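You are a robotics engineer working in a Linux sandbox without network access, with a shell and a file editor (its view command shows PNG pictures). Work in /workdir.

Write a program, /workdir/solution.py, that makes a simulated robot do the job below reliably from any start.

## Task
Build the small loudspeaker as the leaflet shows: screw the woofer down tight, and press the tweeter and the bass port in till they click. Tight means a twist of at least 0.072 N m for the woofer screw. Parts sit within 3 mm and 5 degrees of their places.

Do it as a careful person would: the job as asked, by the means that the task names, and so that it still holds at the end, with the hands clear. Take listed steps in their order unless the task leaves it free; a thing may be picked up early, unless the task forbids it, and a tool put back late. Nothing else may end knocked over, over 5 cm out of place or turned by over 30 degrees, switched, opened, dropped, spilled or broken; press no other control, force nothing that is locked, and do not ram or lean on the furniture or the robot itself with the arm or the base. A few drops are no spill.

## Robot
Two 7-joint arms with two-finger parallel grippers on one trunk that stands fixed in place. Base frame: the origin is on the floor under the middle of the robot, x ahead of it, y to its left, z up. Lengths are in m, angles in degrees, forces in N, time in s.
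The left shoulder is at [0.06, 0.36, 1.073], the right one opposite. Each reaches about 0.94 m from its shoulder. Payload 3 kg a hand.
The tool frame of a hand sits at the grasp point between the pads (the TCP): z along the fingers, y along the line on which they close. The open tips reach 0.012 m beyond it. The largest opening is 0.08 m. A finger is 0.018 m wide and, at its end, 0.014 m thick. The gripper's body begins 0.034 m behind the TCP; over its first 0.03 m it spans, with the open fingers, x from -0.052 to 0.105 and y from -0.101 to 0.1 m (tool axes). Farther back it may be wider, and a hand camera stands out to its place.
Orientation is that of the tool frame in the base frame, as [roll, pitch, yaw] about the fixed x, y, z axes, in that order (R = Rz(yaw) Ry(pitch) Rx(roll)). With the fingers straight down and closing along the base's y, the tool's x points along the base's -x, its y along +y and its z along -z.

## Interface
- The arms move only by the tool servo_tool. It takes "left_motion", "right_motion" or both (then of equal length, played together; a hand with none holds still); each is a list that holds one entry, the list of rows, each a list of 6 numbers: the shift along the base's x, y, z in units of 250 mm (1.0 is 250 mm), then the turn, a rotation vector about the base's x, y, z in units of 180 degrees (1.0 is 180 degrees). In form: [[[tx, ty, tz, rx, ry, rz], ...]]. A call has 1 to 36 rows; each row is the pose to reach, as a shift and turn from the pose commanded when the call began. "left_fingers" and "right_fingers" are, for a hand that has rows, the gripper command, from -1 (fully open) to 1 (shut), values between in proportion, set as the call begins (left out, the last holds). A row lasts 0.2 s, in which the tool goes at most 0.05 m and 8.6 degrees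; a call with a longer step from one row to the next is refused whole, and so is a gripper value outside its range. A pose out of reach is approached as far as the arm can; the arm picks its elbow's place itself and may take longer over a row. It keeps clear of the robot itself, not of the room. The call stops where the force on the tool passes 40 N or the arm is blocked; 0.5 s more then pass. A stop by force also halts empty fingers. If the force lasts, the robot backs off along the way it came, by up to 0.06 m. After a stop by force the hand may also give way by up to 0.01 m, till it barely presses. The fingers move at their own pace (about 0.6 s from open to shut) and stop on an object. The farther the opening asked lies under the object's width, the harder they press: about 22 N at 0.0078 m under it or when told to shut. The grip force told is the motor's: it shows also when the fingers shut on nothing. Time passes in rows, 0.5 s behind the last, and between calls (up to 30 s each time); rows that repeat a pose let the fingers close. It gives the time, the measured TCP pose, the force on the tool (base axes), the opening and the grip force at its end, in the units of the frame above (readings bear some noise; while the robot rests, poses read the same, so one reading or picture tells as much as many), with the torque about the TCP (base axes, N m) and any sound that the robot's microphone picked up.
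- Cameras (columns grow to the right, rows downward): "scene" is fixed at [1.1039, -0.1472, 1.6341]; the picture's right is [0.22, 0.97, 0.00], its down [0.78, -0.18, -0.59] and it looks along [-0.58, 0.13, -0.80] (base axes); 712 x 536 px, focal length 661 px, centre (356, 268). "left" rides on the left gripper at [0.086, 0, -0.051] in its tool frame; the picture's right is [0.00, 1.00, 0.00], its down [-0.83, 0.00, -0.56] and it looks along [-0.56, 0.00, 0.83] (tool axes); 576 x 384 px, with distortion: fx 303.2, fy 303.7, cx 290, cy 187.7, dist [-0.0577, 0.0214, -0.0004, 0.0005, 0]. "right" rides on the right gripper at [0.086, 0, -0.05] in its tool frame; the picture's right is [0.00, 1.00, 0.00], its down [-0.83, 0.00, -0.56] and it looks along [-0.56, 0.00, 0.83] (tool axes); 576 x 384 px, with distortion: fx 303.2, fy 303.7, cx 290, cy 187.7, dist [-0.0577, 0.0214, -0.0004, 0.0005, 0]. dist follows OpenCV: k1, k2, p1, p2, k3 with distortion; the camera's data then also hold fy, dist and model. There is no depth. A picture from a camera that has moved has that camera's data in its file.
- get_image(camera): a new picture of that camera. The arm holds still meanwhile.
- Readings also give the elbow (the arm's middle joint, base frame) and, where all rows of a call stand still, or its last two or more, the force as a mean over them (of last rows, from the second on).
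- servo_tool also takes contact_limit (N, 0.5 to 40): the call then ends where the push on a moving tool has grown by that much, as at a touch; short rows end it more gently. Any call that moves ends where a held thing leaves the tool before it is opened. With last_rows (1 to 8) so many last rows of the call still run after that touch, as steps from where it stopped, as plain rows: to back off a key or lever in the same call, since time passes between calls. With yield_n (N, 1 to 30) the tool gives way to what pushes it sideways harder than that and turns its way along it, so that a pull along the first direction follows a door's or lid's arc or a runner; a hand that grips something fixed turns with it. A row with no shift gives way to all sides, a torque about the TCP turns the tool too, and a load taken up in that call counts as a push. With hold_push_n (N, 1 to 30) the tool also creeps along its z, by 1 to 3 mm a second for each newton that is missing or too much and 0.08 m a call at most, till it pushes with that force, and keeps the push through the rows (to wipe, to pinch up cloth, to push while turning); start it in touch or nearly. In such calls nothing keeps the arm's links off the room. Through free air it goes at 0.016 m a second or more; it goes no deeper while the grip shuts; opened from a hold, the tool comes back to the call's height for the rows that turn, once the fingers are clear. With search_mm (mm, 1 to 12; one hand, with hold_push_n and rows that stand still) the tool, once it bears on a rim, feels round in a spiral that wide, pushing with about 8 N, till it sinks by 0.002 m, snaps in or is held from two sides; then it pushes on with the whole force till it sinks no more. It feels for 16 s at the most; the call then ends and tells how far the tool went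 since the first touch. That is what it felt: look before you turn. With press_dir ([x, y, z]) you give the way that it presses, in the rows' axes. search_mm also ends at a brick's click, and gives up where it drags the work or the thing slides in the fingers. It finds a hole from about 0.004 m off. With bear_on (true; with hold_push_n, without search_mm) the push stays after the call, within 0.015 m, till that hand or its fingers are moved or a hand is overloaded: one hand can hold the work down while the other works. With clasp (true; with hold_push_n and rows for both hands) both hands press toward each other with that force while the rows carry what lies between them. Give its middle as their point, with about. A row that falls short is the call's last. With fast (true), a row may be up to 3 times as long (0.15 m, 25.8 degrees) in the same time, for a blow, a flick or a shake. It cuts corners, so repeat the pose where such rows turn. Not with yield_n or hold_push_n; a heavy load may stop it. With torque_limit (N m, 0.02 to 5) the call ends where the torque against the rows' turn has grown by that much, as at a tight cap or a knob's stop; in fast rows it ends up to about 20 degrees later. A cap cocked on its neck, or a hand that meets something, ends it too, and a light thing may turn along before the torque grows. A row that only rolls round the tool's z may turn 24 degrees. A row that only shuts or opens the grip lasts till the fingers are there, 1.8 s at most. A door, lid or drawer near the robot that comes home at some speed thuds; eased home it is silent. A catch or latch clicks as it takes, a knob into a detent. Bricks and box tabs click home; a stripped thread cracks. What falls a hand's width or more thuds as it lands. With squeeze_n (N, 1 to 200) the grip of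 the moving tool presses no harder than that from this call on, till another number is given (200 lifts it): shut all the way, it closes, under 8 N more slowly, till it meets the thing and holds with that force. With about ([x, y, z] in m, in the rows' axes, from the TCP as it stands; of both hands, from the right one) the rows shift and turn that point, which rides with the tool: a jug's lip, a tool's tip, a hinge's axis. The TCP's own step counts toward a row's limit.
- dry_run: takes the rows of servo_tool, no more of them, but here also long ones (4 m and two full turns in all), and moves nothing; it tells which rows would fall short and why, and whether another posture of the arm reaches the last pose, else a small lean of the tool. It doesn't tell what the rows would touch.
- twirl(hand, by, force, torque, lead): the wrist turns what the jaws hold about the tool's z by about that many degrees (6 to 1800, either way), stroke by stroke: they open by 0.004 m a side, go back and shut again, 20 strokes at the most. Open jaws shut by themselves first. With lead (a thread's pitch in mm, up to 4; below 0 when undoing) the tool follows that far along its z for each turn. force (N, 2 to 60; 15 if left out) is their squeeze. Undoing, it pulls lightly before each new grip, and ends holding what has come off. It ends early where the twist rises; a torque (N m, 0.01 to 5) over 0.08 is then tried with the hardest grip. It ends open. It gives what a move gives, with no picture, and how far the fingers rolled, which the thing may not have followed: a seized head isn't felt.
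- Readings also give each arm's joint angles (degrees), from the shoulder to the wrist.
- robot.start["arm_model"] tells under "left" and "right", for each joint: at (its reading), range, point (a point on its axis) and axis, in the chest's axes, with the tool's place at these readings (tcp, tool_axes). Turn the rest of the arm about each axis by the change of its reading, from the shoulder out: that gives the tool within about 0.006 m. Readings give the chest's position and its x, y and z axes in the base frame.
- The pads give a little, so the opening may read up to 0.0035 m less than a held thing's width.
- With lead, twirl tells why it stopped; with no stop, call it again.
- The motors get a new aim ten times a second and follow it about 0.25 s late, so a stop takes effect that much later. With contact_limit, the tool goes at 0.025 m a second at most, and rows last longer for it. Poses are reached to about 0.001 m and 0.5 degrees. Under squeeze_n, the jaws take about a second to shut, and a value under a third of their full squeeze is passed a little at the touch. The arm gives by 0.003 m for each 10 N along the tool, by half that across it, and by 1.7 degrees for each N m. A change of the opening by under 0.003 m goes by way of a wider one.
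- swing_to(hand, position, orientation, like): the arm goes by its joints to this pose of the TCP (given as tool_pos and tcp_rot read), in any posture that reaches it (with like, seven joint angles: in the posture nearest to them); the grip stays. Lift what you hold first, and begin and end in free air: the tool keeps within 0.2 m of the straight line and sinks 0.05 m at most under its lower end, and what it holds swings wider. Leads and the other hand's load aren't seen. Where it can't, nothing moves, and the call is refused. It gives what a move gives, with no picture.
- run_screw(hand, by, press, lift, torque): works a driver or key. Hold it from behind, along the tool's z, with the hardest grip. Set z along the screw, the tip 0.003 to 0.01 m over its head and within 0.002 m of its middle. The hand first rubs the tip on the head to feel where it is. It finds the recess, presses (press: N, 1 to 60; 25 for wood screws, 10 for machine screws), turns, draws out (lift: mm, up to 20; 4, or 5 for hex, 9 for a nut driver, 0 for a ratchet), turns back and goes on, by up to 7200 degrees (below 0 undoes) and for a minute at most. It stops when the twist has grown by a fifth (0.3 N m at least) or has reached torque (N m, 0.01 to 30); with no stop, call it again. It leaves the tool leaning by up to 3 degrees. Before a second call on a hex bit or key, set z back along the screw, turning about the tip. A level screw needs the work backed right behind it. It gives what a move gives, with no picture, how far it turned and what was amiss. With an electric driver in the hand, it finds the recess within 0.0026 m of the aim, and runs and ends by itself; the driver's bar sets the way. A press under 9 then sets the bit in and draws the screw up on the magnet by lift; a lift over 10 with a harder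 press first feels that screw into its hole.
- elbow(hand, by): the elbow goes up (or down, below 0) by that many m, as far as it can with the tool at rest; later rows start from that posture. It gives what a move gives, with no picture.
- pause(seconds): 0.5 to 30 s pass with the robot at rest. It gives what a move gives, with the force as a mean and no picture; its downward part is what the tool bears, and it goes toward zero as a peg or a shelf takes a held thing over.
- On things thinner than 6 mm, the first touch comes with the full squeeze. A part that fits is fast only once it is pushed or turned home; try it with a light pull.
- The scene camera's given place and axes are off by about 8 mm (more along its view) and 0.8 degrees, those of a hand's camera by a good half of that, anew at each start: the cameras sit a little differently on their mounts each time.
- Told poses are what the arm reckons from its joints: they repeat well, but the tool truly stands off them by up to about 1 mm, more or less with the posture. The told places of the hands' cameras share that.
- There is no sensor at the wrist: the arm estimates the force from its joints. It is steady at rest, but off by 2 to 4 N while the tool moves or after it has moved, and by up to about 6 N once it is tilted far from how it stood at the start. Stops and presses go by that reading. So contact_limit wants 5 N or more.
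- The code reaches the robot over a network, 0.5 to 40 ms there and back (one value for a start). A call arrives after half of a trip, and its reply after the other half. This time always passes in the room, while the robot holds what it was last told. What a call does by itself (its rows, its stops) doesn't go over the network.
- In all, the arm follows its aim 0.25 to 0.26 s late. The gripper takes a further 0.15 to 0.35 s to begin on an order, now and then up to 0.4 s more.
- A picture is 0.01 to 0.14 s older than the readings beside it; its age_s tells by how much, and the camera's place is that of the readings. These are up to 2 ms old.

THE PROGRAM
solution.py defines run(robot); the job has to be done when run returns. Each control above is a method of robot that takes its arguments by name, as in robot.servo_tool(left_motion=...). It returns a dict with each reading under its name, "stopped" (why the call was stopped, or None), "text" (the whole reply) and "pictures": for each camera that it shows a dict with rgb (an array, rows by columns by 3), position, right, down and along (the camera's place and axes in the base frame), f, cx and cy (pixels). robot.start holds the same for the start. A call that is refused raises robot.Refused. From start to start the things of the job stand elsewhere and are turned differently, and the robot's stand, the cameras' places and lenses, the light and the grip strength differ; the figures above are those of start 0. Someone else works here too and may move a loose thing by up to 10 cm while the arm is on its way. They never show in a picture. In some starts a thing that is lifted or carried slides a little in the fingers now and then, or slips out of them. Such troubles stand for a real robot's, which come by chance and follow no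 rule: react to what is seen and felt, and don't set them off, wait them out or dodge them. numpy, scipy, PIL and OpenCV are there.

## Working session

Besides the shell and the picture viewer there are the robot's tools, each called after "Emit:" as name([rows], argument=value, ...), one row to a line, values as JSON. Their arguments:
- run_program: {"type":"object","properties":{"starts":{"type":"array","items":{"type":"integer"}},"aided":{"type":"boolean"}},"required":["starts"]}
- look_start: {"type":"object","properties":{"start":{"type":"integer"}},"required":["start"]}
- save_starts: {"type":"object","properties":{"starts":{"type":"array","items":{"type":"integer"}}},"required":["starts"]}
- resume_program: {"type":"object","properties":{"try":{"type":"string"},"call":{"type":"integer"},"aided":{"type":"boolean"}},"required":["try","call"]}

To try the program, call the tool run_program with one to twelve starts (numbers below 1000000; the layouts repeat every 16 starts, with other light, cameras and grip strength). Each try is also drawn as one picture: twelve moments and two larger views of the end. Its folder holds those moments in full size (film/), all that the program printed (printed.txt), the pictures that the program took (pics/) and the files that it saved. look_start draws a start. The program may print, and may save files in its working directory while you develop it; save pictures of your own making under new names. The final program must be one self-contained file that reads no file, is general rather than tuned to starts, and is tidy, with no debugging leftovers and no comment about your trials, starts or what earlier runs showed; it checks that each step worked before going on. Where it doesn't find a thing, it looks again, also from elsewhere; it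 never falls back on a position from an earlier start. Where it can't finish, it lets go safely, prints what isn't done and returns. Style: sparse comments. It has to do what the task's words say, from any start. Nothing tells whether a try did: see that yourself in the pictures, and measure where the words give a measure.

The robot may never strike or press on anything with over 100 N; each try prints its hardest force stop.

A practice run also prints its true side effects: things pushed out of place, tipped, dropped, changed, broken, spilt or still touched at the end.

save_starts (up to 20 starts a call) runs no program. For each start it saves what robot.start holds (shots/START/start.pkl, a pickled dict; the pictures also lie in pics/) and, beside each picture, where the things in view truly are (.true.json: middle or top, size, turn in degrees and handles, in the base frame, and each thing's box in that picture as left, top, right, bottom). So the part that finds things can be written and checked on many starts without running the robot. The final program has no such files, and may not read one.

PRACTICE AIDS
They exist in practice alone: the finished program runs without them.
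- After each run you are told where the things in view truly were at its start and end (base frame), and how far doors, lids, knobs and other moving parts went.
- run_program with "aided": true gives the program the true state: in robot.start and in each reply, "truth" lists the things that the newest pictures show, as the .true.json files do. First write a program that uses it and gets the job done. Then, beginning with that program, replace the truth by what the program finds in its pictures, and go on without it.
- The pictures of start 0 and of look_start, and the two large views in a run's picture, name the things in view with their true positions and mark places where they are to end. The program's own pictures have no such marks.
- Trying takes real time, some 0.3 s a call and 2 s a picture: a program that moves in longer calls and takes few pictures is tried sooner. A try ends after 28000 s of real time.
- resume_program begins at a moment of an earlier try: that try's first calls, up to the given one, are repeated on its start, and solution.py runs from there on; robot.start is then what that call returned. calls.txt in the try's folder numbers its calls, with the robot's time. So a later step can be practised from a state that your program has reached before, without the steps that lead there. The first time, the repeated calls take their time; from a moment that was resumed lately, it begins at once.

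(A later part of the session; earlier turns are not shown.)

```bash
cd /workdir && sed -n 315,542p src/f_job.py
```

```text
    def still_upright(self, arm):
        """A screw that catches on its hole may tip in the fingers instead of stopping the hand."""
        if arm.held.kind == 'screw':
            arm.see_held(arm.view(), self.bench.others())
        return arm.load.upright

    def insert(self, arm, base, mouth, yaw, depth):
        """Lowers the foot of the held thing that deep into a hole of a base."""
        # A picture tells least about the distance along the line of sight.
        offsets = grid(span(3.9, 1.3)[::-1], span(1.3, 1.3))
        for x, y in sorted(offsets, key=lambda offset: length(offset * [1, 2.1]))[:17]:
            self.aim(arm, base, mouth, yaw)
            rim = base.world(mouth)
            arm.sink(rim + turn(arm.pose[3]) @ [x * MM, y * MM, 2 * MM])
            if arm.feel(UP * (rim[2] - min(depth, 6 * MM) - arm.load.p[2])):
                if depth > 7 * MM:
                    arm.feel(UP * (rim[2] - depth - arm.load.p[2]), 3 * MM)
                if arm.load.p[2] < rim[2] - depth + min(depth / 3, 8 * MM) and self.still_upright(arm):
                    return
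            arm.rise(rim[2] + 0.014 - arm.load.p[2])
        raise Trouble('the %s did not go in' % arm.held.kind)

    def free_spots(self, thing, things, keep_free=None, step=15):
        """Places on the table for a thing, nearest first, out of the way of other things and of some balls."""
        reach = span(450, step)
        moves = grid(reach, reach, (0,)) * MM
        for move in moves[np.argsort(length(moves), kind='stable')]:
            goal = replace(thing, p=thing.p + move)
            if self.bench.room(goal.p[None]) > 0.035:
                outline = goal.outline()
                if clearance(outline, things) > 0.015 and self.bench.room(outline[::4]) > 0.015 \
                        and (keep_free is None or clearance(keep_free, [goal]) > 0.015):
                    yield goal

    def handy_spot(self, thing, things, keep_free=None):
        """The nearest free place from which a thing can be taken again."""
        spots = itertools.islice(self.free_spots(thing, things, keep_free), 40)
        return next((spot for spot in spots if self.ways_to_take(spot, things)), None)

    def roomy_spots(self, thing, things):
        """Some free places for a thing, those far from all that is tall first."""
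        spots = list(self.free_spots(thing, things, step=25))
        tall = [other for other in things if other.bounds()[1][2] > TABLE + 0.04]
        costs = [0.05 * length(spot.p - thing.p) - clearance(np.array([[*centre(spot)[:2], TABLE + 0.055, 0]]), tall, 0.12)
                 for spot in spots]
        return [spots[i] for i in np.argsort(costs)[:40]]

    def set_down(self, arm, goals, tilt_limits=(12, 101, 181)):
        """Sets the held part on the table, as upright as the hand can, at the first of some places that suits."""
        poses = np.vstack([placings(arm.held, arm.pose, 0 * UP, range(0, 360, 15)),
                           grid((0,), (0,), (0,), range(0, 360, 15), range(-40, 51, 5), (0,))])
        tilts = np.degrees(np.arccos(np.clip(axes(poses)[:, 2] @ arm.held.R[:, 2], -1, 1)))
        for most, goal in itertools.product(tilt_limits, goals):
            if self.put_down(arm, lowered(arm.held, poses[tilts < most], goal.p), tilts[tilts < most]):
                return
        raise NoWay('no way to set the %s down' % arm.held.kind)

    def put_down(self, arm, poses, costs):
        """Leaves the held part on the table in the best of some poses; tells whether any of them suited."""
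        poses = self.choose_release(arm, shifted(poses, UP * MM), costs)
        if not poses or not self.reach(arm, shifted(poses[0], UP * 0.014)):
            return False
        arm.feel(-UP * (0.03 if arm.held.kind == 'screw' else 0.0155), 2 * MM)
        held, width, thing = arm.held, arm.opening, self.release(arm)
        if not thing.upright:
            self.bench.doubts.append((0, thing))
            self.clear_doubts()
            return True
        thing = Thing(thing.kind, np.r_[thing.p[:2], TABLE], turn(thing.yaw))
        try:
            self.bench.locate([arm.view()], thing)
        except Trouble:
            arm.take_back(held, width)
            raise
        self.bench.things.append(thing)
        return True

    def lay_out(self, thing):
        """Shifts a fallen part to where it can be taken properly; tells whether there was a way to."""
        grip = LOOSE_GRIPS.get(thing.kind)
        if thing.upright or not grip or not self.ways_to_take(thing, grip=grip):
            return False
        arm = self.take(thing, grip)
        # Closing the fingers has turned it square to them.
        skew = (arm.pose[3] - heading(thing) + 90) % 180 - 90
        arm.held = spun(arm.load, skew - 90 * round(skew / 110)).within(*arm.frame)
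        thing, things = arm.load, self.bench.obstacles()
        thing.p[2] += TABLE - thing.surface()[:, 2].min()
        tips = span(20, 5)
        for spot in self.roomy_spots(thing, things):
            for angle in (0, 30, -30, 60, -60, 90, -90, 120, -120, 150, -150, 180):
                if self.ways_to_take(spun(spot, angle), things):
                    poses = arm.pose + grid((0,), (0,), (0,), (angle,), tips, (0,))
                    poses = lowered(arm.held, poses, np.r_[centre(spot)[:2], TABLE], hand_balls(arm.opening))
                    if self.put_down(arm, poses, np.abs(tips) / 5):
                        return True
        raise NoWay('no free place for the %s' % thing.kind)

    def drag(self, base, goal):
        """Slides the cabinet along by the wall of a hole, or the stand by the driver in it."""
        train = self.bench.train(base)
        arm = self.grasp(train[-1], grip_for(train[-1]), lambda: self.ways_to_drag(base, goal))
        places = self.bench.slid(base, goal)
        start, end = (arm.unwound(placings(arm.held, arm.pose, handle.p, [handle.yaw])[0])
                      for handle in (train[-1], places[-1]))
        try:
            arm.move(*towing(base, goal, start, end) if base.kind == 'stand' else [end], step=4 * MM)
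        finally:
            if arm.held:
                self.release(arm)
        for thing, place in zip(train, places):
            thing.p, thing.R = place.p, place.R
        self.bench.locate([arm.view()], base)

    def reaches(self, target, grip, fixed):
        """Balls of hand and arm in the ways to take a thing that only the fixed things leave, and their costs."""
        poses, costs = grasps(target, grip)
        hands = posed(hand_balls(grip.opening * MM)[::4], poses)
        usable = np.flatnonzero((clearance(hands, fixed) > SAFE + 3 * MM) & (clearance(hands, [self.bench.table]) > MM))
        usable = usable[::len(usable) // 600 + 1]
        bodies, totals = [np.zeros((0, hands.shape[1] + len(FOREARM) + 4, 4))], [np.zeros(0)]
        for arm in self.arms if len(usable) else ():
            own = arm.unwound(poses[usable])
            total = costs[usable] + arm.strain(own, fixed)
            body = np.hstack([hands[usable], arm.chain.balls(arm.chain.solve(own, arm.joints, arm.pose)[0])])
            bodies.append(body[np.isfinite(total)])
            totals.append(total[np.isfinite(total)])
        return np.vstack(bodies), np.concatenate(totals)

    def room_plans(self, target, grip, base, loose):
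        """Ways to get at a thing: their cost, where a heavy base goes, what else must go and what must stay free."""
        bench = self.bench
        fixed = bench.obstacles(target, *loose, *bench.train(base))
        bodies, costs = self.reaches(target, grip, fixed)
        if not len(costs):
            return
        in_way = np.array([clearance(bodies, [thing]) < SAFE + 3 * MM for thing in loose], bool).reshape(-1, len(costs))
        gaps = [(thing, min(0.01, clearance(base.outline(), [thing]) - MM)) for thing in fixed + [target]]
        reach, angles = range(-90, 91, 15), (0, -12, 12, -24, 24) if base.kind == 'cabinet' else (0,)
        for move in grid(reach, reach, angles) if base.kind == 'stand' or TWEETER not in bench.filled else np.zeros((1, 3)):
            place = Thing(base.kind, base.p + move * [MM, MM, 0], turn(move[2]) @ base.R) if move.any() else base
            swept = sweep(base, place)
            hit, cost = in_way, np.where(in_way.any(0), costs, np.inf)
            if move.any():
                # Once the driving has begun, the cabinet is not moved so far that it would have to go back.
                if bench.fast and base.kind == 'cabinet' and displacement(place, self.homes.get('cabinet', base)) > 0.85:
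                    continue
                if any(clearance(swept, [thing]) < least for thing, least in gaps) \
                        or bench.room(place.outline()[::4]) < 0.003:
                    continue
                hit = in_way | np.array([clearance(swept, [thing]) < 0.012 for thing in loose], bool)[:, None]
                cost = costs + 2 + length(move * [1, 1, 3]) / 40
            cost = cost + 1.5 * hit.sum(0)
            cost[clearance(bodies, bench.slid(base, place)) < SAFE + 6 * MM] = np.inf
            for i in np.argsort(cost)[:1 if move.any() else 30:3]:
                if np.isfinite(cost[i]):
                    movers = [thing for thing, gone in zip(loose, hit[:, i]) if gone]
                    yield cost[i], base, place, movers, np.vstack([bodies[i], swept])

    def make_room(self, target, grip):
        """Moves what keeps the hands from a thing; tells whether there was a way to."""
        bench = self.bench
        loose = [thing for thing in bench.things if thing.kind in ('port', 'tweeter')
                 and thing is not target and thing.upright and self.ways_to_take(thing)]
        plans = [sorted(self.room_plans(target, grip, base, loose), key=lambda plan: plan[0])[:25]
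                 for base in bench.things if base.kind in HEAVY and bench.train(base)[-1].kind in GRIPS]
        for _, base, place, movers, keep_free in sorted(sum(plans, []), key=lambda plan: plan[0]):
            things, goals = bench.obstacles(*movers, *bench.train(base)) + bench.slid(base, place), []
            for thing in movers:
                goals.append(self.handy_spot(thing, things + bench.slid(base, base), keep_free))
                if goals[-1] is None:
                    break
                things.append(goals[-1])
            else:
                if self.ways_to_take(target, things, grip=grip) \
                        and (movers if place is base else self.ways_to_drag(base, place)):
                    for thing, goal in zip(movers, goals):
                        self.set_down(self.take(thing), [goal])
                    if place is not base:
                        self.homes.setdefault(base.kind, replace(base))
                        self.drag(base, place)
                    return True
        return False


# ---------------------------------------------------------------- the job

class Job(Handler):
    def __init__(self, robot):
        super().__init__(robot)
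        self.mapped = self.checked = False
        self.checks = 0
        self.notes = []

    def fetch(self, kind):
        """The arm that holds a thing of a kind, which it takes if need be."""
        for arm in self.arms:
            if arm.held and arm.held.kind == kind:
                return arm
        self.empty_hands()
        for _ in range(4):
            things = self.bench.all(kind) or [self.bench.one(kind)]
            efforts = [effort(ways[0][1][None])[0] if ways else np.inf for ways in map(self.ways_to_take, things)]
            if min(efforts) < np.inf:
                thing = things[np.argmin(efforts)]
                if kind == 'driver' and thing.upright:
                    self.homes[kind] = replace(thing)
                return self.take(thing)
            aims = [(thing, grip_for(thing)) for thing in things] + [
                (thing, LOOSE_GRIPS[kind]) for thing in things if kind in LOOSE_GRIPS and not thing.upright]
            if not any(map(self.lay_out, things)) and not any(itertools.starmap(self.make_room, aims)):
                break
        for thing in things:
            if kind == 'screw' and thing.upright and self.ways_to_take(thing, grip=SKEW_GRIP):
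                return self.take(thing, SKEW_GRIP)
        raise NoWay('no room to take the %s' % kind)

    def spots_for(self, arm):
        things = self.bench.obstacles()
        spots = self.roomy_spots(Thing(arm.held.kind, np.r_[arm.load.p[:2], TABLE]), things)
        return [spot for spot in spots if self.ways_to_take(spot, things)]

    def empty_hands(self):
        for arm in self.arms:
            if arm.held and arm.held.kind == 'driver':
                self.stow_driver()
            elif arm.held:
```

```bash
cd /workdir && cat src/a_geometry.py src/e_arm.py
```

```text
"""Builds the small loudspeaker: woofer, its four screws, tweeter and bass port."""
import itertools
from contextlib import suppress
from dataclasses import dataclass, field, replace

import cv2
import numpy as np
from scipy.spatial.transform import Rotation

MM = 0.001
UP = np.array([0.0, 0.0, 1.0])
DOWN = np.diag([-1.0, 1.0, -1.0])
TABLE = 0.73


class Trouble(Exception):
    """A step that did not work."""


class NoWay(Trouble):
    """A move for which there is no room or reach."""


# ---------------------------------------------------------------- shapes

def turn(yaw=0.0, pitch=0.0, roll=0.0):
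    return Rotation.from_euler('ZYX', [yaw, pitch, roll], degrees=True).as_matrix()


def axes(pose):
    """Tool axes of poses given as x, y, z, yaw, pitch, roll; all angles nil is straight down."""
    return Rotation.from_euler('ZYX', np.asarray(pose)[..., 3:], degrees=True).as_matrix() @ DOWN


def turn_between(a, b):
    """The rotation vector, in degrees, that takes the axes a to the axes b."""
    return Rotation.from_matrix(b @ a.T).as_rotvec(degrees=True)


def shifted(pose, by):
    return pose + np.concatenate([by, np.zeros(np.shape(by))], -1)


def grid(*ranges):
    return np.array(list(itertools.product(*ranges)), float)


def length(v):
    return np.linalg.norm(v, axis=-1)


@dataclass
class Solid:
    """An upright box or cylinder in a thing's frame."""
    middle: np.ndarray
    half: np.ndarray
    round: bool

    def distance(self, points):
        x, y, z = np.abs(points - self.middle).T
        q = [np.hypot(x, y) - self.half[0]] if self.round else [x - self.half[0], y - self.half[1]]
        q = np.array(q + [z - self.half[2]])
        return np.sqrt((np.maximum(q, 0) ** 2).sum(0)) + np.minimum(q.max(0), 0)

    def rim(self):
        a, b = (np.linspace(-h, h, int(h / 0.004) + 2) for h in self.half[:2])
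        if self.round:
            angles = np.linspace(0, 2 * np.pi, 3 * len(a) + 2, endpoint=False)
            ring = self.half[0] * np.c_[np.cos(angles), np.sin(angles)]
        else:
            ring = np.vstack([grid(a, b[[0, -1]]), grid(a[[0, -1]], b)])
        return self.middle + np.c_[ring, np.zeros(len(ring))]

    def surface(self):
        heights = np.linspace(-1, 1, int(self.half[2] / 0.004) + 2) * self.half[2]
        return np.vstack([self.rim() + UP * z for z in heights])


def box(x, y, low, high, at=(0, 0)):
    return Solid(np.array([*at, (low + high) / 2]) * MM, np.array([x, y, high - low]) * MM / 2, False)


def cylinder(across, low, high):
    return replace(box(across, across, low, high), round=True)


CORNERS = grid(*[(-1, 1)] * 3)
SOLIDS = {
    'cabinet': [box(110, 200, 0, 100)],
    'woofer': [cylinder(44, 0, 16), cylinder(50, 16, 34), box(74, 74, 34, 37), cylinder(58, 37, 46)],
    'tweeter': [cylinder(29.6, 0, 15), cylinder(42, 15, 25.5)],
    'port': [cylinder(25.2, 0, 60), cylinder(36, 60, 65)],
    'screw': [cylinder(4.8, 0, 16), cylinder(8.5, 16, 20)],
    'driver': [cylinder(6, 0, 90), cylinder(28, 90, 115), box(8, 62, 98, 107), box(42, 42, 115, 220)],
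    'stand': [box(105, 70, 0, 70)],
    'block': [box(144, 36, 0, 24)],
    'hand driver': [cylinder(33, 0, 103), cylinder(8, 103, 204)],
    'rack': [box(118, 210, 0, 28), box(118, 206, 28, 140)],
    'leaflet': [box(428, 314, -200, 3, (0, 157))],
    'finger': [box(22, 17, -10, 13, (0, 7.5)), box(24, 28, -45, -6, (0, 18))],
    'hand': [box(26, 110, -45, 13), box(60, 206, -155, -34), box(160, 36, -98, -45, (27, 0)), cylinder(110, -330, -150)],
    'table': [box(1400, 2000, -60, 0)],
    'wall': [box(4000, 1000, -1000, 1000, (0, 500))],
}


@dataclass(eq=False)
class Thing:
    kind: str
    p: np.ndarray
    R: np.ndarray = field(default_factory=turn)

    def world(self, points):
        return np.asarray(points) @ self.R.T + self.p

    def distance(self, points):
        local = (points - self.p) @ self.R
        return np.min([solid.distance(local) for solid in SOLIDS[self.kind]], 0)

    def surface(self):
        return self.world(np.vstack([solid.surface() for solid in SOLIDS[self.kind]]))

    def outline(self):
        """Points round its footprint, a little above the table, as balls."""
        points = self.world(np.vstack([solid.rim() for solid in SOLIDS[self.kind]]))
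        return as_balls(points * [1, 1, 0] + UP * (TABLE + 0.012))

    def bounds(self):
        corners = self.world(np.vstack([s.middle + CORNERS * s.half for s in SOLIDS[self.kind]]))
        return corners.min(0), corners.max(0)

    def within(self, p, R):
        """The same thing, told in the frame p, R."""
        return Thing(self.kind, (self.p - p) @ R, R.T @ self.R)

    def carried(self, p, R):
        return Thing(self.kind, R @ self.p + p, R @ self.R)

    @property
    def yaw(self):
        return np.degrees(np.arctan2(self.R[1, 0], self.R[0, 0]))

    @property
    def tilt(self):
        return np.degrees(np.arccos(np.clip(self.R[2, 2], -1, 1)))

    @property
    def upright(self):
        return self.tilt < 15


def clearance(balls, things, far=0.02):
    """Least gap between sets of balls (..., n, 4) and the things."""
    flat = balls.reshape(-1, 4)
    x, y, z, r = np.ascontiguousarray(flat.T)
    reach = r + far
    gap = np.full(len(flat), far)
    for thing in things:
        low, high = thing.bounds()
        near = np.flatnonzero((z - reach < high[2]) & (x + reach > low[0]) & (x - reach < high[0])
                              & (y + reach > low[1]) & (y - reach < high[1]))
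        if len(near):
            gap[near] = np.minimum(gap[near], thing.distance(flat[near, :3]) - r[near])
    return gap.reshape(balls.shape[:-1]).min(-1)


def as_balls(points, radius=0.0):
    return np.concatenate([points, np.broadcast_to(radius, points.shape[:-1])[..., None]], -1)


def posed(balls, poses):
    """Balls of the tool frame at each of the poses."""
    poses = np.atleast_2d(poses)
    return as_balls(balls[:, :3] @ axes(poses).transpose(0, 2, 1) + poses[:, None, :3], balls[:, 3])


def hand_balls(opening):
    w = opening / 2 / MM
    rods = [((6, w + 3, 9), (6, w + 3, -3), 3), ((6, w + 11, 9), (6, w + 11, -3), 3),
            ((5, w + 12, -8), (5, w + 20, -24), 6), ((5, w + 20, -24), (5, w + 20, -32), 6),
            ((12, 4, -43), (12, 94, -43), 8), ((12, 92, -50), (15, 92, -106), 11)]
    rods = [(np.multiply(a, s), np.multiply(b, s), r) for a, b, r in rods
            for s in itertools.product((-1, 1), (-1, 1), (1,))]
    rods += [((0, -78, -62), (0, 78, -62), 25), ((0, -76, -92), (0, 76, -92), 28),
             ((0, 0, -140), (0, 0, -220), 52), ((0, -70, -132), (0, 70, -132), 25),
             ((30, 0, -84), (80, 0, -70), 12)]
    for y in (-9, 9):
        rods += [((-44, y, -54), (-44, y, -80), 8), ((-44, y, -54), (-26, y, -54), 8),
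                 ((80, y, -64), (94, y, -54), 7), ((94, y, -54), (105, y, -70), 7)]
    balls = []
    for a, b, r in rods:
        count = int(length(np.subtract(a, b)) / max(r * 0.8, 4)) + 2
        balls.append(as_balls(np.linspace(a, b, count), r))
    return np.vstack(balls) * MM


# ---------------------------------------------------------------- kinematics

# Balls round the forearm: how far to the side of the wrist and back from it, and their radius (mm).
FOREARM = ((-10, 0, 58), (50, 0, 55), (85, 0, 50), (90, 70, 45), (70, 140, 45), (20, 210, 65), (0, 280, 65))


class Chain:
    def __init__(self, model, chest):
        self.rest = np.radians(model['at'])
        self.limits = np.radians(model['range']) + np.radians([4, -4])
        self.points = np.array(model['point']) + chest
        self.axes = np.array(model['axis']) / length(model['axis'])[:, None]
        self.tcp = np.array(model['tcp']) + chest
        self.R = np.array(model['tool_axes']).T

    def forward(self, q):
        R, t = np.tile(np.eye(3), (len(q), 1, 1)), np.zeros((len(q), 3))
        points, hinges = [], []
        for j, (point, axis) in enumerate(zip(self.points, self.axes)):
            points.append(R @ point + t)
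            hinges.append(R @ axis)
            R = R @ Rotation.from_rotvec(np.outer(q[:, j] - self.rest[j], axis)).as_matrix()
            t = points[-1] - R @ point
        return R @ self.tcp + t, R @ self.R, np.stack(points, 1), np.stack(hinges, 1)

    def solve(self, poses, q, pose):
        """Joints that the arm takes on its way from q at pose to each of the poses, and which it reaches.

        It must not stretch out, nor straighten its wrist on the way, which would then flip."""
        q, bent = np.broadcast_to(q, (len(poses), 7)), True
        for share in np.minimum(np.arange(1, 25) / 14, 1):
            aim = pose + (poses - pose) * share
            p, R, points, hinges = self.forward(q)
            error = np.c_[aim[:, :3] - p, 0.3 * Rotation.from_matrix(axes(aim) @ R.transpose(0, 2, 1)).as_rotvec()]
            J = np.concatenate([np.cross(hinges, p[:, None] - points), 0.3 * hinges], 2)
            step = (J @ np.linalg.solve(J.transpose(0, 2, 1) @ J + 3e-4 * np.eye(6), error[..., None]))[..., 0]
            step *= np.minimum(1, 0.5 / np.abs(step).max(1).clip(1e-9))[:, None]
            q = np.clip(q + step, *self.limits.T)
            bent &= q[:, 5] > np.radians(9)
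        return q, bent & (q[:, 3] > np.radians(38)) & (length(error) < 0.7 * MM)

    def balls(self, q):
        tcp, R, points, hinges = self.forward(q)
        wrist, side = points[:, 5], -np.sign(self.points[0, 1]) * hinges[:, 5]
        back = hinges[:, 4] * np.sign((hinges[:, 4] * (points[:, 3] - wrist)).sum(1))[:, None]
        bridge = (wrist + tcp - R[:, :, 2] * 0.207) / 2
        centres = [wrist + (a * side + b * back) * MM for a, b, _ in FOREARM]
        centres += [bridge + R[:, :, 2] * 0.006, bridge - R[:, :, 2] * 0.015, points[:, 3], points[:, 2]]
        return as_balls(np.stack(centres, 1), np.array([r for *_, r in FOREARM] + [54, 54, 85, 85]) * MM)


# ---------------------------------------------------------------- the arms

PARKED = {'left': [0.50, 0.31, 1.29], 'right': [0.48, -0.38, 1.20]}


class Arm:
    def __init__(self, robot, side, readings):
        self.robot, self.side, self.readings = robot, side, readings
        self.sign = 1 if side == 'left' else -1
        self.chain = Chain(robot.start['arm_model'][side], np.array(robot.start['chest position']))
        self.home = np.r_[PARKED[side], 0, 0, 0]
        self.mount = np.zeros(6)
        self.held = self.pinch = None
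        self.yaw = self.clicks = 0
        self.clings = False

    def read(self, name):
        return np.array(self.readings['%s_%s' % (self.side, name)], float)

    @property
    def pose(self):
        R = Rotation.from_euler('xyz', self.read('tcp_rot'), degrees=True).as_matrix()
        angles = Rotation.from_matrix(R @ DOWN).as_euler('ZYX', degrees=True)
        return self.unwound(np.r_[self.read('tool_pos'), angles])

    @property
    def joints(self):
        return np.radians(self.read('joint angles'))

    def unwound(self, poses):
        """The same poses with the yaw near the last one commanded, or else inside the wrist's range."""
        poses = np.array(poses, float)
        low = -180 - 85 * self.sign
        change = (poses[..., 3] - self.yaw + 180) % 360 - 180
        poses[..., 3] = np.where(np.abs(change) < 30, self.yaw + change, (poses[..., 3] - low) % 360 + low)
        return poses

    def strain(self, poses, things):
        """How awkward each pose is; infinite where it is out of reach or the arm would touch."""
        q, reached = self.chain.solve(poses, self.joints, self.pose)
        twisted = reached & (np.abs(q[:, 4]) > np.radians(70))
        if twisted.any():
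            reached[twisted] = self.chain.solve(shifted(poses[twisted], UP * 0.25), q[twisted], poses[twisted])[1]
        spare = np.degrees(np.minimum(q - self.chain.limits[:, 0], self.chain.limits[:, 1] - q)).min(1)
        gap = clearance(self.chain.balls(q), things, 0.03)
        cost = np.maximum(0, [12 - spare, *([[50], [22]] - np.degrees(q.T[[3, 5]]))]).T @ [1 / 8, 1 / 8, 1 / 5]
        cost += (0.03 - gap) / 0.015
        cost += (q[:, 2] / 0.9) ** 2 + np.maximum(0, 0.1 - self.sign * poses[:, 1]) * 2 + 0.3 * (self.sign > 0)
        return np.where(reached & (gap > SAFE), cost, np.inf)

    @property
    def opening(self):
        return float(self.read('grip_width'))

    @property
    def frame(self):
        pose = self.pose
        return pose[:3], axes(pose)

    @property
    def load(self):
        """What the hand holds, in the base frame."""
        return self.held.carried(*self.frame)

    @property
    def lean(self):
        """How far the top of the held thing is tipped toward the camera."""
        return np.degrees(np.arctan2(self.held.R[0, 2], -self.held.R[2, 2]))

    @property
    def parked(self):
        return length(self.pose[:3] - self.home[:3]) < 0.02

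    def balls(self):
        return np.vstack([hand_balls(self.opening)] + ([as_balls(self.held.surface())] if self.held else []))

    def servo(self, poses, opening=None, **options):
        start, poses = self.pose, np.atleast_2d(poses)
        turns = turn_between(axes(start), axes(poses)) / 180
        options[self.side + '_motion'] = [np.c_[(poses[:, :3] - start[:3]) / 0.25, turns].tolist()]
        if opening is not None:
            options[self.side + '_fingers'] = float(np.clip(1 - opening / 0.04, -1, 1))
        reply = self.robot.servo_tool(**options)
        self.readings.update(reply)
        self.yaw = poses[-1, 3]
        self.clicks += 'snap' in reply['text']
        stopped = reply['stopped'] or ''
        if self.held and (self.opening < 0.8 * MM or 'left the tool' in stopped):
            kind, self.held = self.held.kind, None
            self.servo([self.pose] * 3, self.opening + 0.01)
            raise Trouble('the %s left the fingers' % kind)
        if 'was blocked' in stopped:
            raise Trouble('the %s arm was blocked' % self.side)
        return stopped

    def move(self, *corners, step=0.04, opening=None):
        rows, last = [], self.pose
        for corner in corners:
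            if length(corner - last) > 1e-4:
                rows += [*between(last, corner, step, 6.3), corner]
            last = corner
        rows = rows[:-1] or [last]
        for first in range(0, len(rows), 26):
            stopped = self.servo(rows[first:first + 26], opening)
            if stopped:
                raise Trouble('the %s arm was stopped: %s' % (self.side, stopped))
        if length(self.pose[:3] - last[:3]) > 6 * MM or length(turn_between(axes(self.pose), axes(last))) > 4:
            raise NoWay('the %s arm fell short' % self.side)

    def swing_home(self):
        """Goes by its joints to the parking place, in the plainest posture; tells whether it could."""
        plain = self.chain.solve(self.home[None], np.radians([0, -10, 0, 110, 0, 80, 0]), self.home)[0][0]
        try:
            reply = self.robot.swing_to(hand=self.side, position=self.home[:3].tolist(), orientation=[180, 0, 180],
                                        like=np.degrees(plain).tolist())
        except self.robot.Refused:
            return False
        self.readings.update(reply)
        return True

    def retreat(self, things):
        """Leaves an awkward posture: up as far as the elbow has room, then home, if need be with the hand levelled."""
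        way = between(self.pose, shifted(self.pose, UP * max(0, 1.2 - self.pose[2])), 0.015)
        room = clearance(self.chain.balls(self.chain.solve(way, self.joints, self.pose)[0]), things) > 0
        self.servo(way[:max(1, np.argmin([*(room | (way[:, 2] < 1.05)), False]))])
        if not self.swing_home():
            self.servo(np.linspace(self.pose, self.pose * [1, 1, 1, 0.8, 0, 0], 21)[1:])
            self.swing_home()

    def rise(self, by, step=0.015):
        self.servo(between(self.pose, shifted(self.pose, UP * by), step))

    def sink(self, spot, stages=3):
        """Brings the foot of the held thing down to a spot in steps, each taking up the last one's error."""
        for z in np.linspace(self.load.p[2], spot[2], stages + 1)[1:]:
            error = np.r_[spot[:2], z] - self.load.p
            if length(error[:2]) < 0.3 * MM:
                error[:2] = 0
            self.servo(between(self.pose, shifted(self.pose, error), 4 * MM))

    def feel(self, by, step=1.2 * MM, limit=7.0):
        """Shifts the hand downward until something is in the way; tells whether it got all the way."""
        goal = self.pose[:3] + by
        for _ in range(6):
            start = self.pose
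            stopped = self.servo(between(start, shifted(start, by), max(step, length(by) / 34)), contact_limit=limit)
            by = UP * (goal[2] - self.pose[2])
            if -by[2] < (0.5 if stopped else 1.8) * MM:
                return True
            if not stopped or 'passed its limit' in stopped or start[2] - self.pose[2] < 0.4 * MM:
                break
        return False

    def bear_down(self, force, clicks=np.inf):
        """Pushes down till the force reads that high, or till so many clicks have been heard."""
        for _ in range(12):
            if self.clicks >= clicks or self.read('wrist_force')[2] > force \
                    or self.servo(np.linspace(self.pose, shifted(self.pose, -UP * 1.5 * MM), 4)[1:]):
                break

    def gauge(self, spot):
        """Touches a level spot with the held thing's foot, which tells how far along the line of sight that is.

        Tells whether the thing is held about as thought."""
        self.sink(spot + UP * 4 * MM, 1)
        touched = not self.feel(-UP * 10 * MM)
        sight = self.held.p - EYE
        shift = sight * (spot[2] - self.load.p[2]) / (self.frame[1] @ sight)[2]
        self.rise(0.016)
        if touched and length(shift) < 6 * MM:
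            self.held.p, self.pinch = self.held.p + shift, self.pinch + shift
            return True
        return False

    def fingers(self, opening):
        for _ in range(3):
            before = self.opening
            self.servo([self.pose] * 5, opening, squeeze_n=200)
            if abs(self.opening - opening) < MM or opening == 0 and self.read('grasp_force') > 12 \
                    and abs(self.opening - before) < 0.5 * MM:
                break

    def take_back(self, held, width):
        """Grips a screw again if it has clung to a pad."""
        if held.kind == 'screw':
            self.fingers(0)
            self.clings = abs(self.opening - width) < 2.5 * MM
            self.held = held if self.clings else None

    def view(self, masked=False):
        """A new picture; masked leaves out the held thing like the fingers."""
        picture = self.robot.get_image(camera=self.side)['pictures'][self.side]
        p, R = self.frame
        fingers = [Thing('finger', p + R[:, 1] * side * self.opening / 2, R * [side, side, 1]) for side in (-1, 1)]
        return View(picture, self.mount, fingers + ([self.load] if masked and self.held else []))

    def see_gripped(self, view, others):
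        """Finds how closing the fingers has moved a thing."""
        p, R = self.frame
        share, seen = refine(self.load, [view], others, spread_of(0.6, 0.4, 0.1, 0.7, 1, 2), (p + R @ self.pinch, R))
        if share > LIKELY:
            self.held = seen.within(p, R)

    def see_held(self, view, others):
        """Finds how a thing has slid or tipped in the fingers."""
        p, R = self.frame
        fit = (refit_screw if self.held.kind == 'screw' else refit)(self.load, [view], others, (p + R @ self.pinch, R))
        if fit[0] < FAINT:
            raise Trouble('the %s does not show in the fingers' % self.held.kind)
        self.held = fit[1].within(p, R)
```

```bash
cd /workdir && sed -n 300,316p src/f_job.py; cat dev/loc1.py dev/fake.py dev/harness.py dev/res.py; ls runs* 2>/dev/null | tail -30; ls
```

```text
    def aim(self, arm, base, spot, yaw):
        """Holds a thing upright over a spot of a base, looking at both from close by."""
        # From lower down, the port's black foot would not show against its hole.
        gap = 0.04 if arm.held.kind == 'port' else 0.014
        for looks in range(4):
            pose = arm.unwound(placings(arm.held, arm.pose, base.world(spot) + UP * gap, [base.yaw + yaw])[0])
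            off = max(length(pose[:3] - arm.pose[:3]) / (4 * MM), length(turn_between(arm.frame[1], axes(pose))) / 4)
            if looks and off < 1 + looks // 3:
                return arm.move(pose)
            if looks < 3:
                self.travel(arm, pose)
                view = arm.view()
                self.bench.locate([view], base, arm.load)
                arm.see_held(view, self.bench.others())
        raise Trouble('could not line up the %s' % arm.held.kind)

    def still_upright(self, arm):
from l1 import *
def vw(j,d):
    arm=j.arms[d['side']=='left']; arm.robot=type('R',(),{'get_image':staticmethod(lambda camera:{'pictures':{camera:d['pic']}})}); return arm.view()
if __name__=='__main__':
  for run,n in(('071_start126',42),('071_start133',47),('071_start133',92),('071_start127',47),('071_start127',40),('068_start104',60)):
    j,d=job_of(run,n); st=j.bench.one('stand'); y0=st.yaw; t0=time.time()
    try: j.bench.locate([vw(j,d)],st); r='ok'
    except S.Trouble as e: r=e
    t=[(x['centre'],x['yaw']) for x in d['last']['truth'] if x['name']=='yellow screwdriver block']
    print(run,n,r,round(y0),'->',(st.p*1000).round(),round(st.yaw),t,'%.1fs'%(time.time()-t0))

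# kinematic stand-in for the robot: checks planning only
import sys,traceback; sys.path.insert(0,'/workdir/dev')
from tw import *
S=load_src(); Rot=S.Rotation
class V:
    def __init__(s,m): s.mount=m
S.Arm.view=lambda s,masked=False:V(s.mount)
S.Arm.see_gripped=S.Arm.see_held=S.Bench.locate=S.Bench.align=S.fit_mount=lambda *a:None
S.Bench.find_cabinet=lambda s,v:[t for t in W if t.kind=='cabinet'][0]
def map_large(s,v,h):
    if len(s.things)<2:
        s.things=[t for t in W if t.kind!='table']; s.corners=np.array([[.338,-.159+SH.get(N%16,0)],[1.06,.45]])
        s.floor=S.cv2.convexHull(np.float32(np.vstack([t.outline()[:,:2] for t in s.others()])))[:,0]
S.Bench.map_large=map_large; S.Bench.map_parts=lambda *a:None
S.Bench.check_seat=lambda s,seat,v:s.filled.add(seat)
S.Bench.in_seat=lambda s,seat,v:(0,s.rider(seat))
S.Job.run_down=lambda *a:True
S.Arm.gauge=lambda *a:True
_feel=S.Arm.feel
def feel(s,*a,**k):
    if sys._getframe(1).f_code.co_name=='steady':
        _feel(s,-S.UP*.018); print('STEADY',s.side,s.pose[3:].round(),np.degrees(s.joints).round(),end=' '); return False
    return _feel(s,*a,**k)
S.Arm.feel=feel
def bear(s,force,clicks=None):
    if clicks: s.clicks=clicks
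S.Arm.bear_down=bear
def search_near(s,d,v):
    if d.kind=='screw' and not d.upright: d=S.spun(S.resting('screw',S.RESTS['screw'][1],S.TABLE,S.centre(d)[:2]),S.heading(d))
    return [(1,d)]
S.Bench.search_near=search_near
def world2(n):
    W=world(S,n)
    for t in W:
        if t.kind=='wall': t.p[1]=max(t.p[1],0.51)
        if t.kind=='hand driver': t.p=t.p-t.R[:,0]*0.054+S.UP*.0155; t.R=t.R@S.turn(0,90)
    return W
class Fake:
    class Refused(Exception): pass
    def __init__(s,n):
        s.start=pickle.load(open(f'/workdir/shots/{n}/start.pkl','rb')); s.n=0; s.worst={}; s.q6=99
    def arm(s,side): return s.job.arms[side=='left']
    def swing_to(s,hand,**k):
        arm=s.arm(hand); (np.linalg.norm(arm.pose[:3]-arm.home[:3])>.03) and print('[swing %s]'%sys._getframe(4).f_code.co_name,end=' '); return {hand+'_joint angles':np.array(k['like']),hand+'_tool_pos':k['position'],hand+'_tcp_rot':k['orientation']}
    def servo_tool(s,**kw):
        s.n+=1; side='left' if 'left_motion' in kw else 'right'; arm=s.arm(side)
        p0=arm.pose; q=arm.joints; last=p0; out={'stopped':None,'text':'snap' if sys._getframe(2).f_code.co_name=='press_home' else ''}
        for row in np.array(kw[side+'_motion'][0]):
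            R=Rot.from_rotvec(row[3:]*np.pi).as_matrix()@S.axes(p0); pose=arm.unwound(np.r_[p0[:3]+row[:3]*.25,Rot.from_matrix(R@S.DOWN).as_euler('ZYX',degrees=True)])
            assert np.linalg.norm(pose[:3]-last[:3])<=0.05 and np.degrees(Rot.from_matrix(R@S.axes(last).T).magnitude())<=8.6
            if 'contact_limit' in kw and pose[2]<.8:
                B=S.posed(arm.balls(),pose)[0]
                if (B[:,2]-B[:,3]).min()<S.TABLE-.0008: out['stopped']='touch'; break
            if np.abs(pose-last).max()>1e-6:
                qq,ok=arm.chain.solve(pose[None],q,last); q=qq[0]
                if not ok[0]: s.worst[sys._getframe(3).f_code.co_name]=(side,pose.round(2).tolist())
            last=pose
        out[side+'_tool_pos']=last[:3]; out[side+'_tcp_rot']=Rot.from_matrix(S.axes(last)).as_euler('xyz',degrees=True); out[side+'_joint angles']=np.degrees(q)
        if side+'_fingers' in kw:
            w=(1-kw[side+'_fingers'])*0.04
            if w==0:
                f=sys._getframe(3); w=f.f_locals['grip'].width/1000; arm.opening>w+.001 and print(side[0]+':'+f.f_locals['thing'].kind[:4],last[3:].round().astype(int).tolist(),end=' ')
            out[side+'_grip_width']=w; out[side+'_grasp_force']=20
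        return out
def attempt(self,action,*a):
    try: action(*a); return True
    except S.Trouble as e: print('TROUBLE',e,[f.name for f in traceback.extract_tb(e.__traceback__)][2:]); self.failures+=2; return False
S.Job.attempt=attempt
import os
if os.environ.get('SKEW'): S.GRIPS['screw'].skew=int(os.environ['SKEW'])
if __name__=='__main__':
  for N in map(int,sys.argv[1:]) if len(sys.argv)>1 else range(16):
    W=world2(N); r=Fake(N); r.job=S.Job(r); t0=time.time()
    print('==',N,end=' ')
    r.job.build()
    print('   calls',r.n,'time',round(time.time()-t0),r.worst,flush=True)


import pickle, sys, traceback, copy
np.set_printoptions(precision=1, suppress=True, linewidth=200)
KIND={'loudspeaker cabinet':'cabinet','woofer':'woofer','tweeter':'tweeter','bass port':'port','woofer screw':'screw','yellow screwdriver block':'stand','woofer screw block':'block','electric cross screwdriver':'driver'}
MID={'cabinet':.05,'woofer':.023,'tweeter':.0125,'port':.0325,'screw':.01,'stand':.035,'block':.012,'driver':.153}
class Recorder:
    def __init__(s,robot): s._r=robot; s.start=robot.start; s.Refused=robot.Refused; s.n=0; s.k=0; s.job=None; s.truth=[]
    def __getattr__(s,name):
        f=getattr(s._r,name)
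        def call(**kw):
            o=f(**kw); s.k+=1; s.truth=o.get('truth') or s.truth
            fr=sys._getframe(1); names=[]
            while fr and fr.f_code.co_name not in('run','advance'): names.append(fr.f_code.co_name); fr=fr.f_back
            tag='<'.join(n for n in names if n not in('servo','view','build','<lambda>','wrapped','attempt','go','view_among'))
            extra=[x[:150] for x in o['text'].split('\n') if x.startswith(('heard','stopped','row','left hand','right hand')) or 'short' in x]
            extra=['touch' if 'as much as was asked' in x else x for x in extra]
            side=kw.get('hand') or ('left' if 'left_motion' in kw else 'right')
            if name=='get_image':
                s.n+=1; j=s.job
                pickle.dump({'pic':o['pictures'][kw['camera']],'side':kw['camera'],'tag':tag,'call':s.k,'last':{k:v for k,v in {**j.readings,**o}.items() if k not in('pictures','arm_model')},'state':state(j)},open('p%03d.pkl'%s.n,'wb'))
                LOG.write('%d pic %d %s %s\n'%(s.k,s.n,kw['camera'],tag))
            else: LOG.write('%d t%s %s %s %s %s w%s F%s q%s %s\n'%(s.k,o['t'],side[0],tag,o[side+'_tool_pos'],o[side+'_tcp_rot'],o[side+'_grip_width'],o[side+'_wrist_force'],[round(x) for x in o[side+'_joint angles']],str(extra or '')+(' T%s other F%s'%(o[side+'_ft_torque'],o.get(s.job.other(s.job.arms[side=='left']).side+'_wrist_force')) if s.job.helper else '')))
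            if set(extra)-{'touch','heard: snap'}: print('  call',s.k,tag[:30],[x[:90] for x in extra])
            LOG.flush()
            return o
        return call
def flat(t): return t and (t.kind,t.p.copy(),t.R.copy())
def state(j):
    b=j.bench; ix=lambda S:sorted(SEATS.index(x) for x in S)
    return dict(things=[flat(t) for t in b.things],filled=ix(b.filled),fast=ix(b.fast),tried=ix(j.tried),corners=b.corners,floor=b.floor,held=[flat(a.held) for a in j.arms],pinch=[a.pinch for a in j.arms],
        mounts=[a.mount.copy() for a in j.arms],homes={k:flat(t) for k,t in j.homes.items()},flags={k:getattr(j,k) for k in('calibrated','failures','mapped','checked','checks')})
def restore(j,d):
    b=j.bench; T=lambda t:t and Thing(*t); b.things=[T(t) for t in d['things']]; b.corners,b.floor=d['corners'],d['floor']
    b.filled,b.fast,j.tried=({SEATS[i] for i in d[k]} for k in('filled','fast','tried')); j.homes={k:T(t) for k,t in d['homes'].items()}
    for a,h,p,m in zip(j.arms,d['held'],d['pinch'],d['mounts']): a.held,a.pinch=T(h),p; a.mount[:]=m
    for k,v in d['flags'].items(): setattr(j,k,v)
def err(t):
    c=[x for x in REC.truth if KIND.get(x['name'])==t.kind]
    if not c: return '%s at %s tilt %.0f'%(t.kind,t.p*1000,t.tilt)
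    m=t.world([0,0,MID[t.kind]]); x=min(c,key=lambda x:length(np.array(x['centre'])-m)); per={'woofer':90,'driver':180}.get(t.kind,180)
    return '%s err %s yaw %.1f tilt %.1f/%s'%(t.kind,(m-x['centre'])*1000,(t.yaw-x['yaw']+per/2)%per-per/2,t.tilt,x.get('tilt',0))
def note(*a): LOG.write('   # '+' '.join(map(str,a))+'\n'); LOG.flush()
def spy(owner,name,after):
    f=getattr(owner,name) if owner else globals()[name]
    def wrapped(*a,**k):
        try: r=f(*a,**k)
        except Exception as e: note(name,'raised',repr(e),'last share %.2f'%SH[0]); raise
        after(r,*a); return r
    if owner: setattr(owner,name,wrapped)
    else: globals()[name]=wrapped
SH=[0]
def keep(r,*a): SH[0]=r[0]
def setup(robot):
    global LOG,REC
    LOG=open('log.txt','w'); REC=Recorder(robot); job=REC.job=Job(REC)
    spy(None,'refine',keep); spy(None,'track',keep)
    spy(Bench,'locate',lambda r,b,v,t,*h:note('locate %.2f'%SH[0],err(t)))
    spy(Arm,'see_gripped',lambda r,a,*x:note('gripped %.2f'%SH[0],err(a.load),'hand',a.pose[3:]))
    spy(Arm,'see_held',lambda r,a,*x:note('held %.2f'%SH[0],err(a.load)))
    spy(Bench,'in_seat',lambda r,b,s,v:note('in_seat %.2f'%r[0],err(r[1]),'off',(r[1].p-b.rider(s).p)*1000,'%.1f'%r[1].within(b.rider(s).p,b.rider(s).R).yaw))
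    spy(Bench,'map_parts',lambda r,b,*a:note('map',[(t.kind,(t.p[:2]*1000).round().tolist()) for t in b.things],'doubts',[(round(s,2),t.kind,(t.p*1000).round().tolist(),round(t.tilt)) for s,t in b.doubts]))
    spy(Bench,'search_part',lambda r,b,k,v,*a:note('search',k,len(v),[(round(s,2),(t.p*1000).round().tolist(),round(t.tilt)) for s,t in r[:6]]))
    g0=Arm.gauge
    def gauge(a,spot):
        b=a.held.p.copy(); r=g0(a,spot); note('gauge %.1f'%((a.held.p-b)@(b-EYE)/length(b-EYE)*1000),r); return r
    Arm.gauge=gauge
    spy(Handler,'way_to_place',lambda r,*a:note('place',r))
    spy(Job,'run_down',lambda r,j,a,h,*x:note('run_down',r,'sunk %.1f'%((h[2]-a.load.p[2])*1000)))
    def attempt(self,action,*a):
        try: action(*a); return True
        except Exception as e:
            print('Setback:',repr(e),'call',REC.k,'pic',REC.n,[f.name for f in traceback.extract_tb(e.__traceback__) if f.name not in('wrapped','<lambda>')][2:]); note('SETBACK',repr(e),traceback.format_exc() if not isinstance(e,Trouble) else '')
            if globals().get('STOP_AFTER') is not None and self.failures>=STOP_AFTER: self.failures=99
            return False
    Job.attempt=attempt
    return job
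def run(robot):
    job=setup(robot); job.build(); print('calls',REC.k,'t',job.readings['t'])
def resumed(robot,run,pic):
    d=pickle.load(open('/workdir/runs/%s/p%03d.pkl'%(run,pic),'rb')); n=int(run.split('start')[1])
    st=pickle.load(open('/workdir/shots/%d/start.pkl'%(n%16),'rb'))
    for k in('arm_model','chest position'): robot.start.setdefault(k,st[k])
    job=setup(robot); job.readings.update(robot.pause(seconds=.5)); restore(job,d['state']); return job

def run(robot):
    import glob
    t=robot.start['t']; run,pic=next((r,p) for r,p in CASES if abs(pickle.load(open('/workdir/runs/%s/p%03d.pkl'%(r,p),'rb'))['last']['t']-t)<.6)
    job=resumed(robot,run,pic); job.mapped=False; job.failures=1
    for a in job.arms: a.yaw=a.pose[3]
    steps=Job.steps; Job.steps=lambda s:[x for x in steps(s) if any(w in x[0] for w in ONLY)]
    job.build(); print('calls',REC.k,'t',job.readings['t'])
068_start117
068_start119
069_start104
070_start117
071_start118
071_start120
071_start121
071_start122
071_start123
071_start124
071_start125
071_start126
071_start127
071_start133
072_start126
073_start126
074_start126
075_start118
076_start200
076_start201
076_start202
076_start203
076_start204
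076_start205
076_start206
076_start207
076_start208
076_start209
076_start210
076_start213
__pycache__
dev
mk.sh
pics
runs
shots
solution.py
src
src_old_aided
start0
tab.py
```

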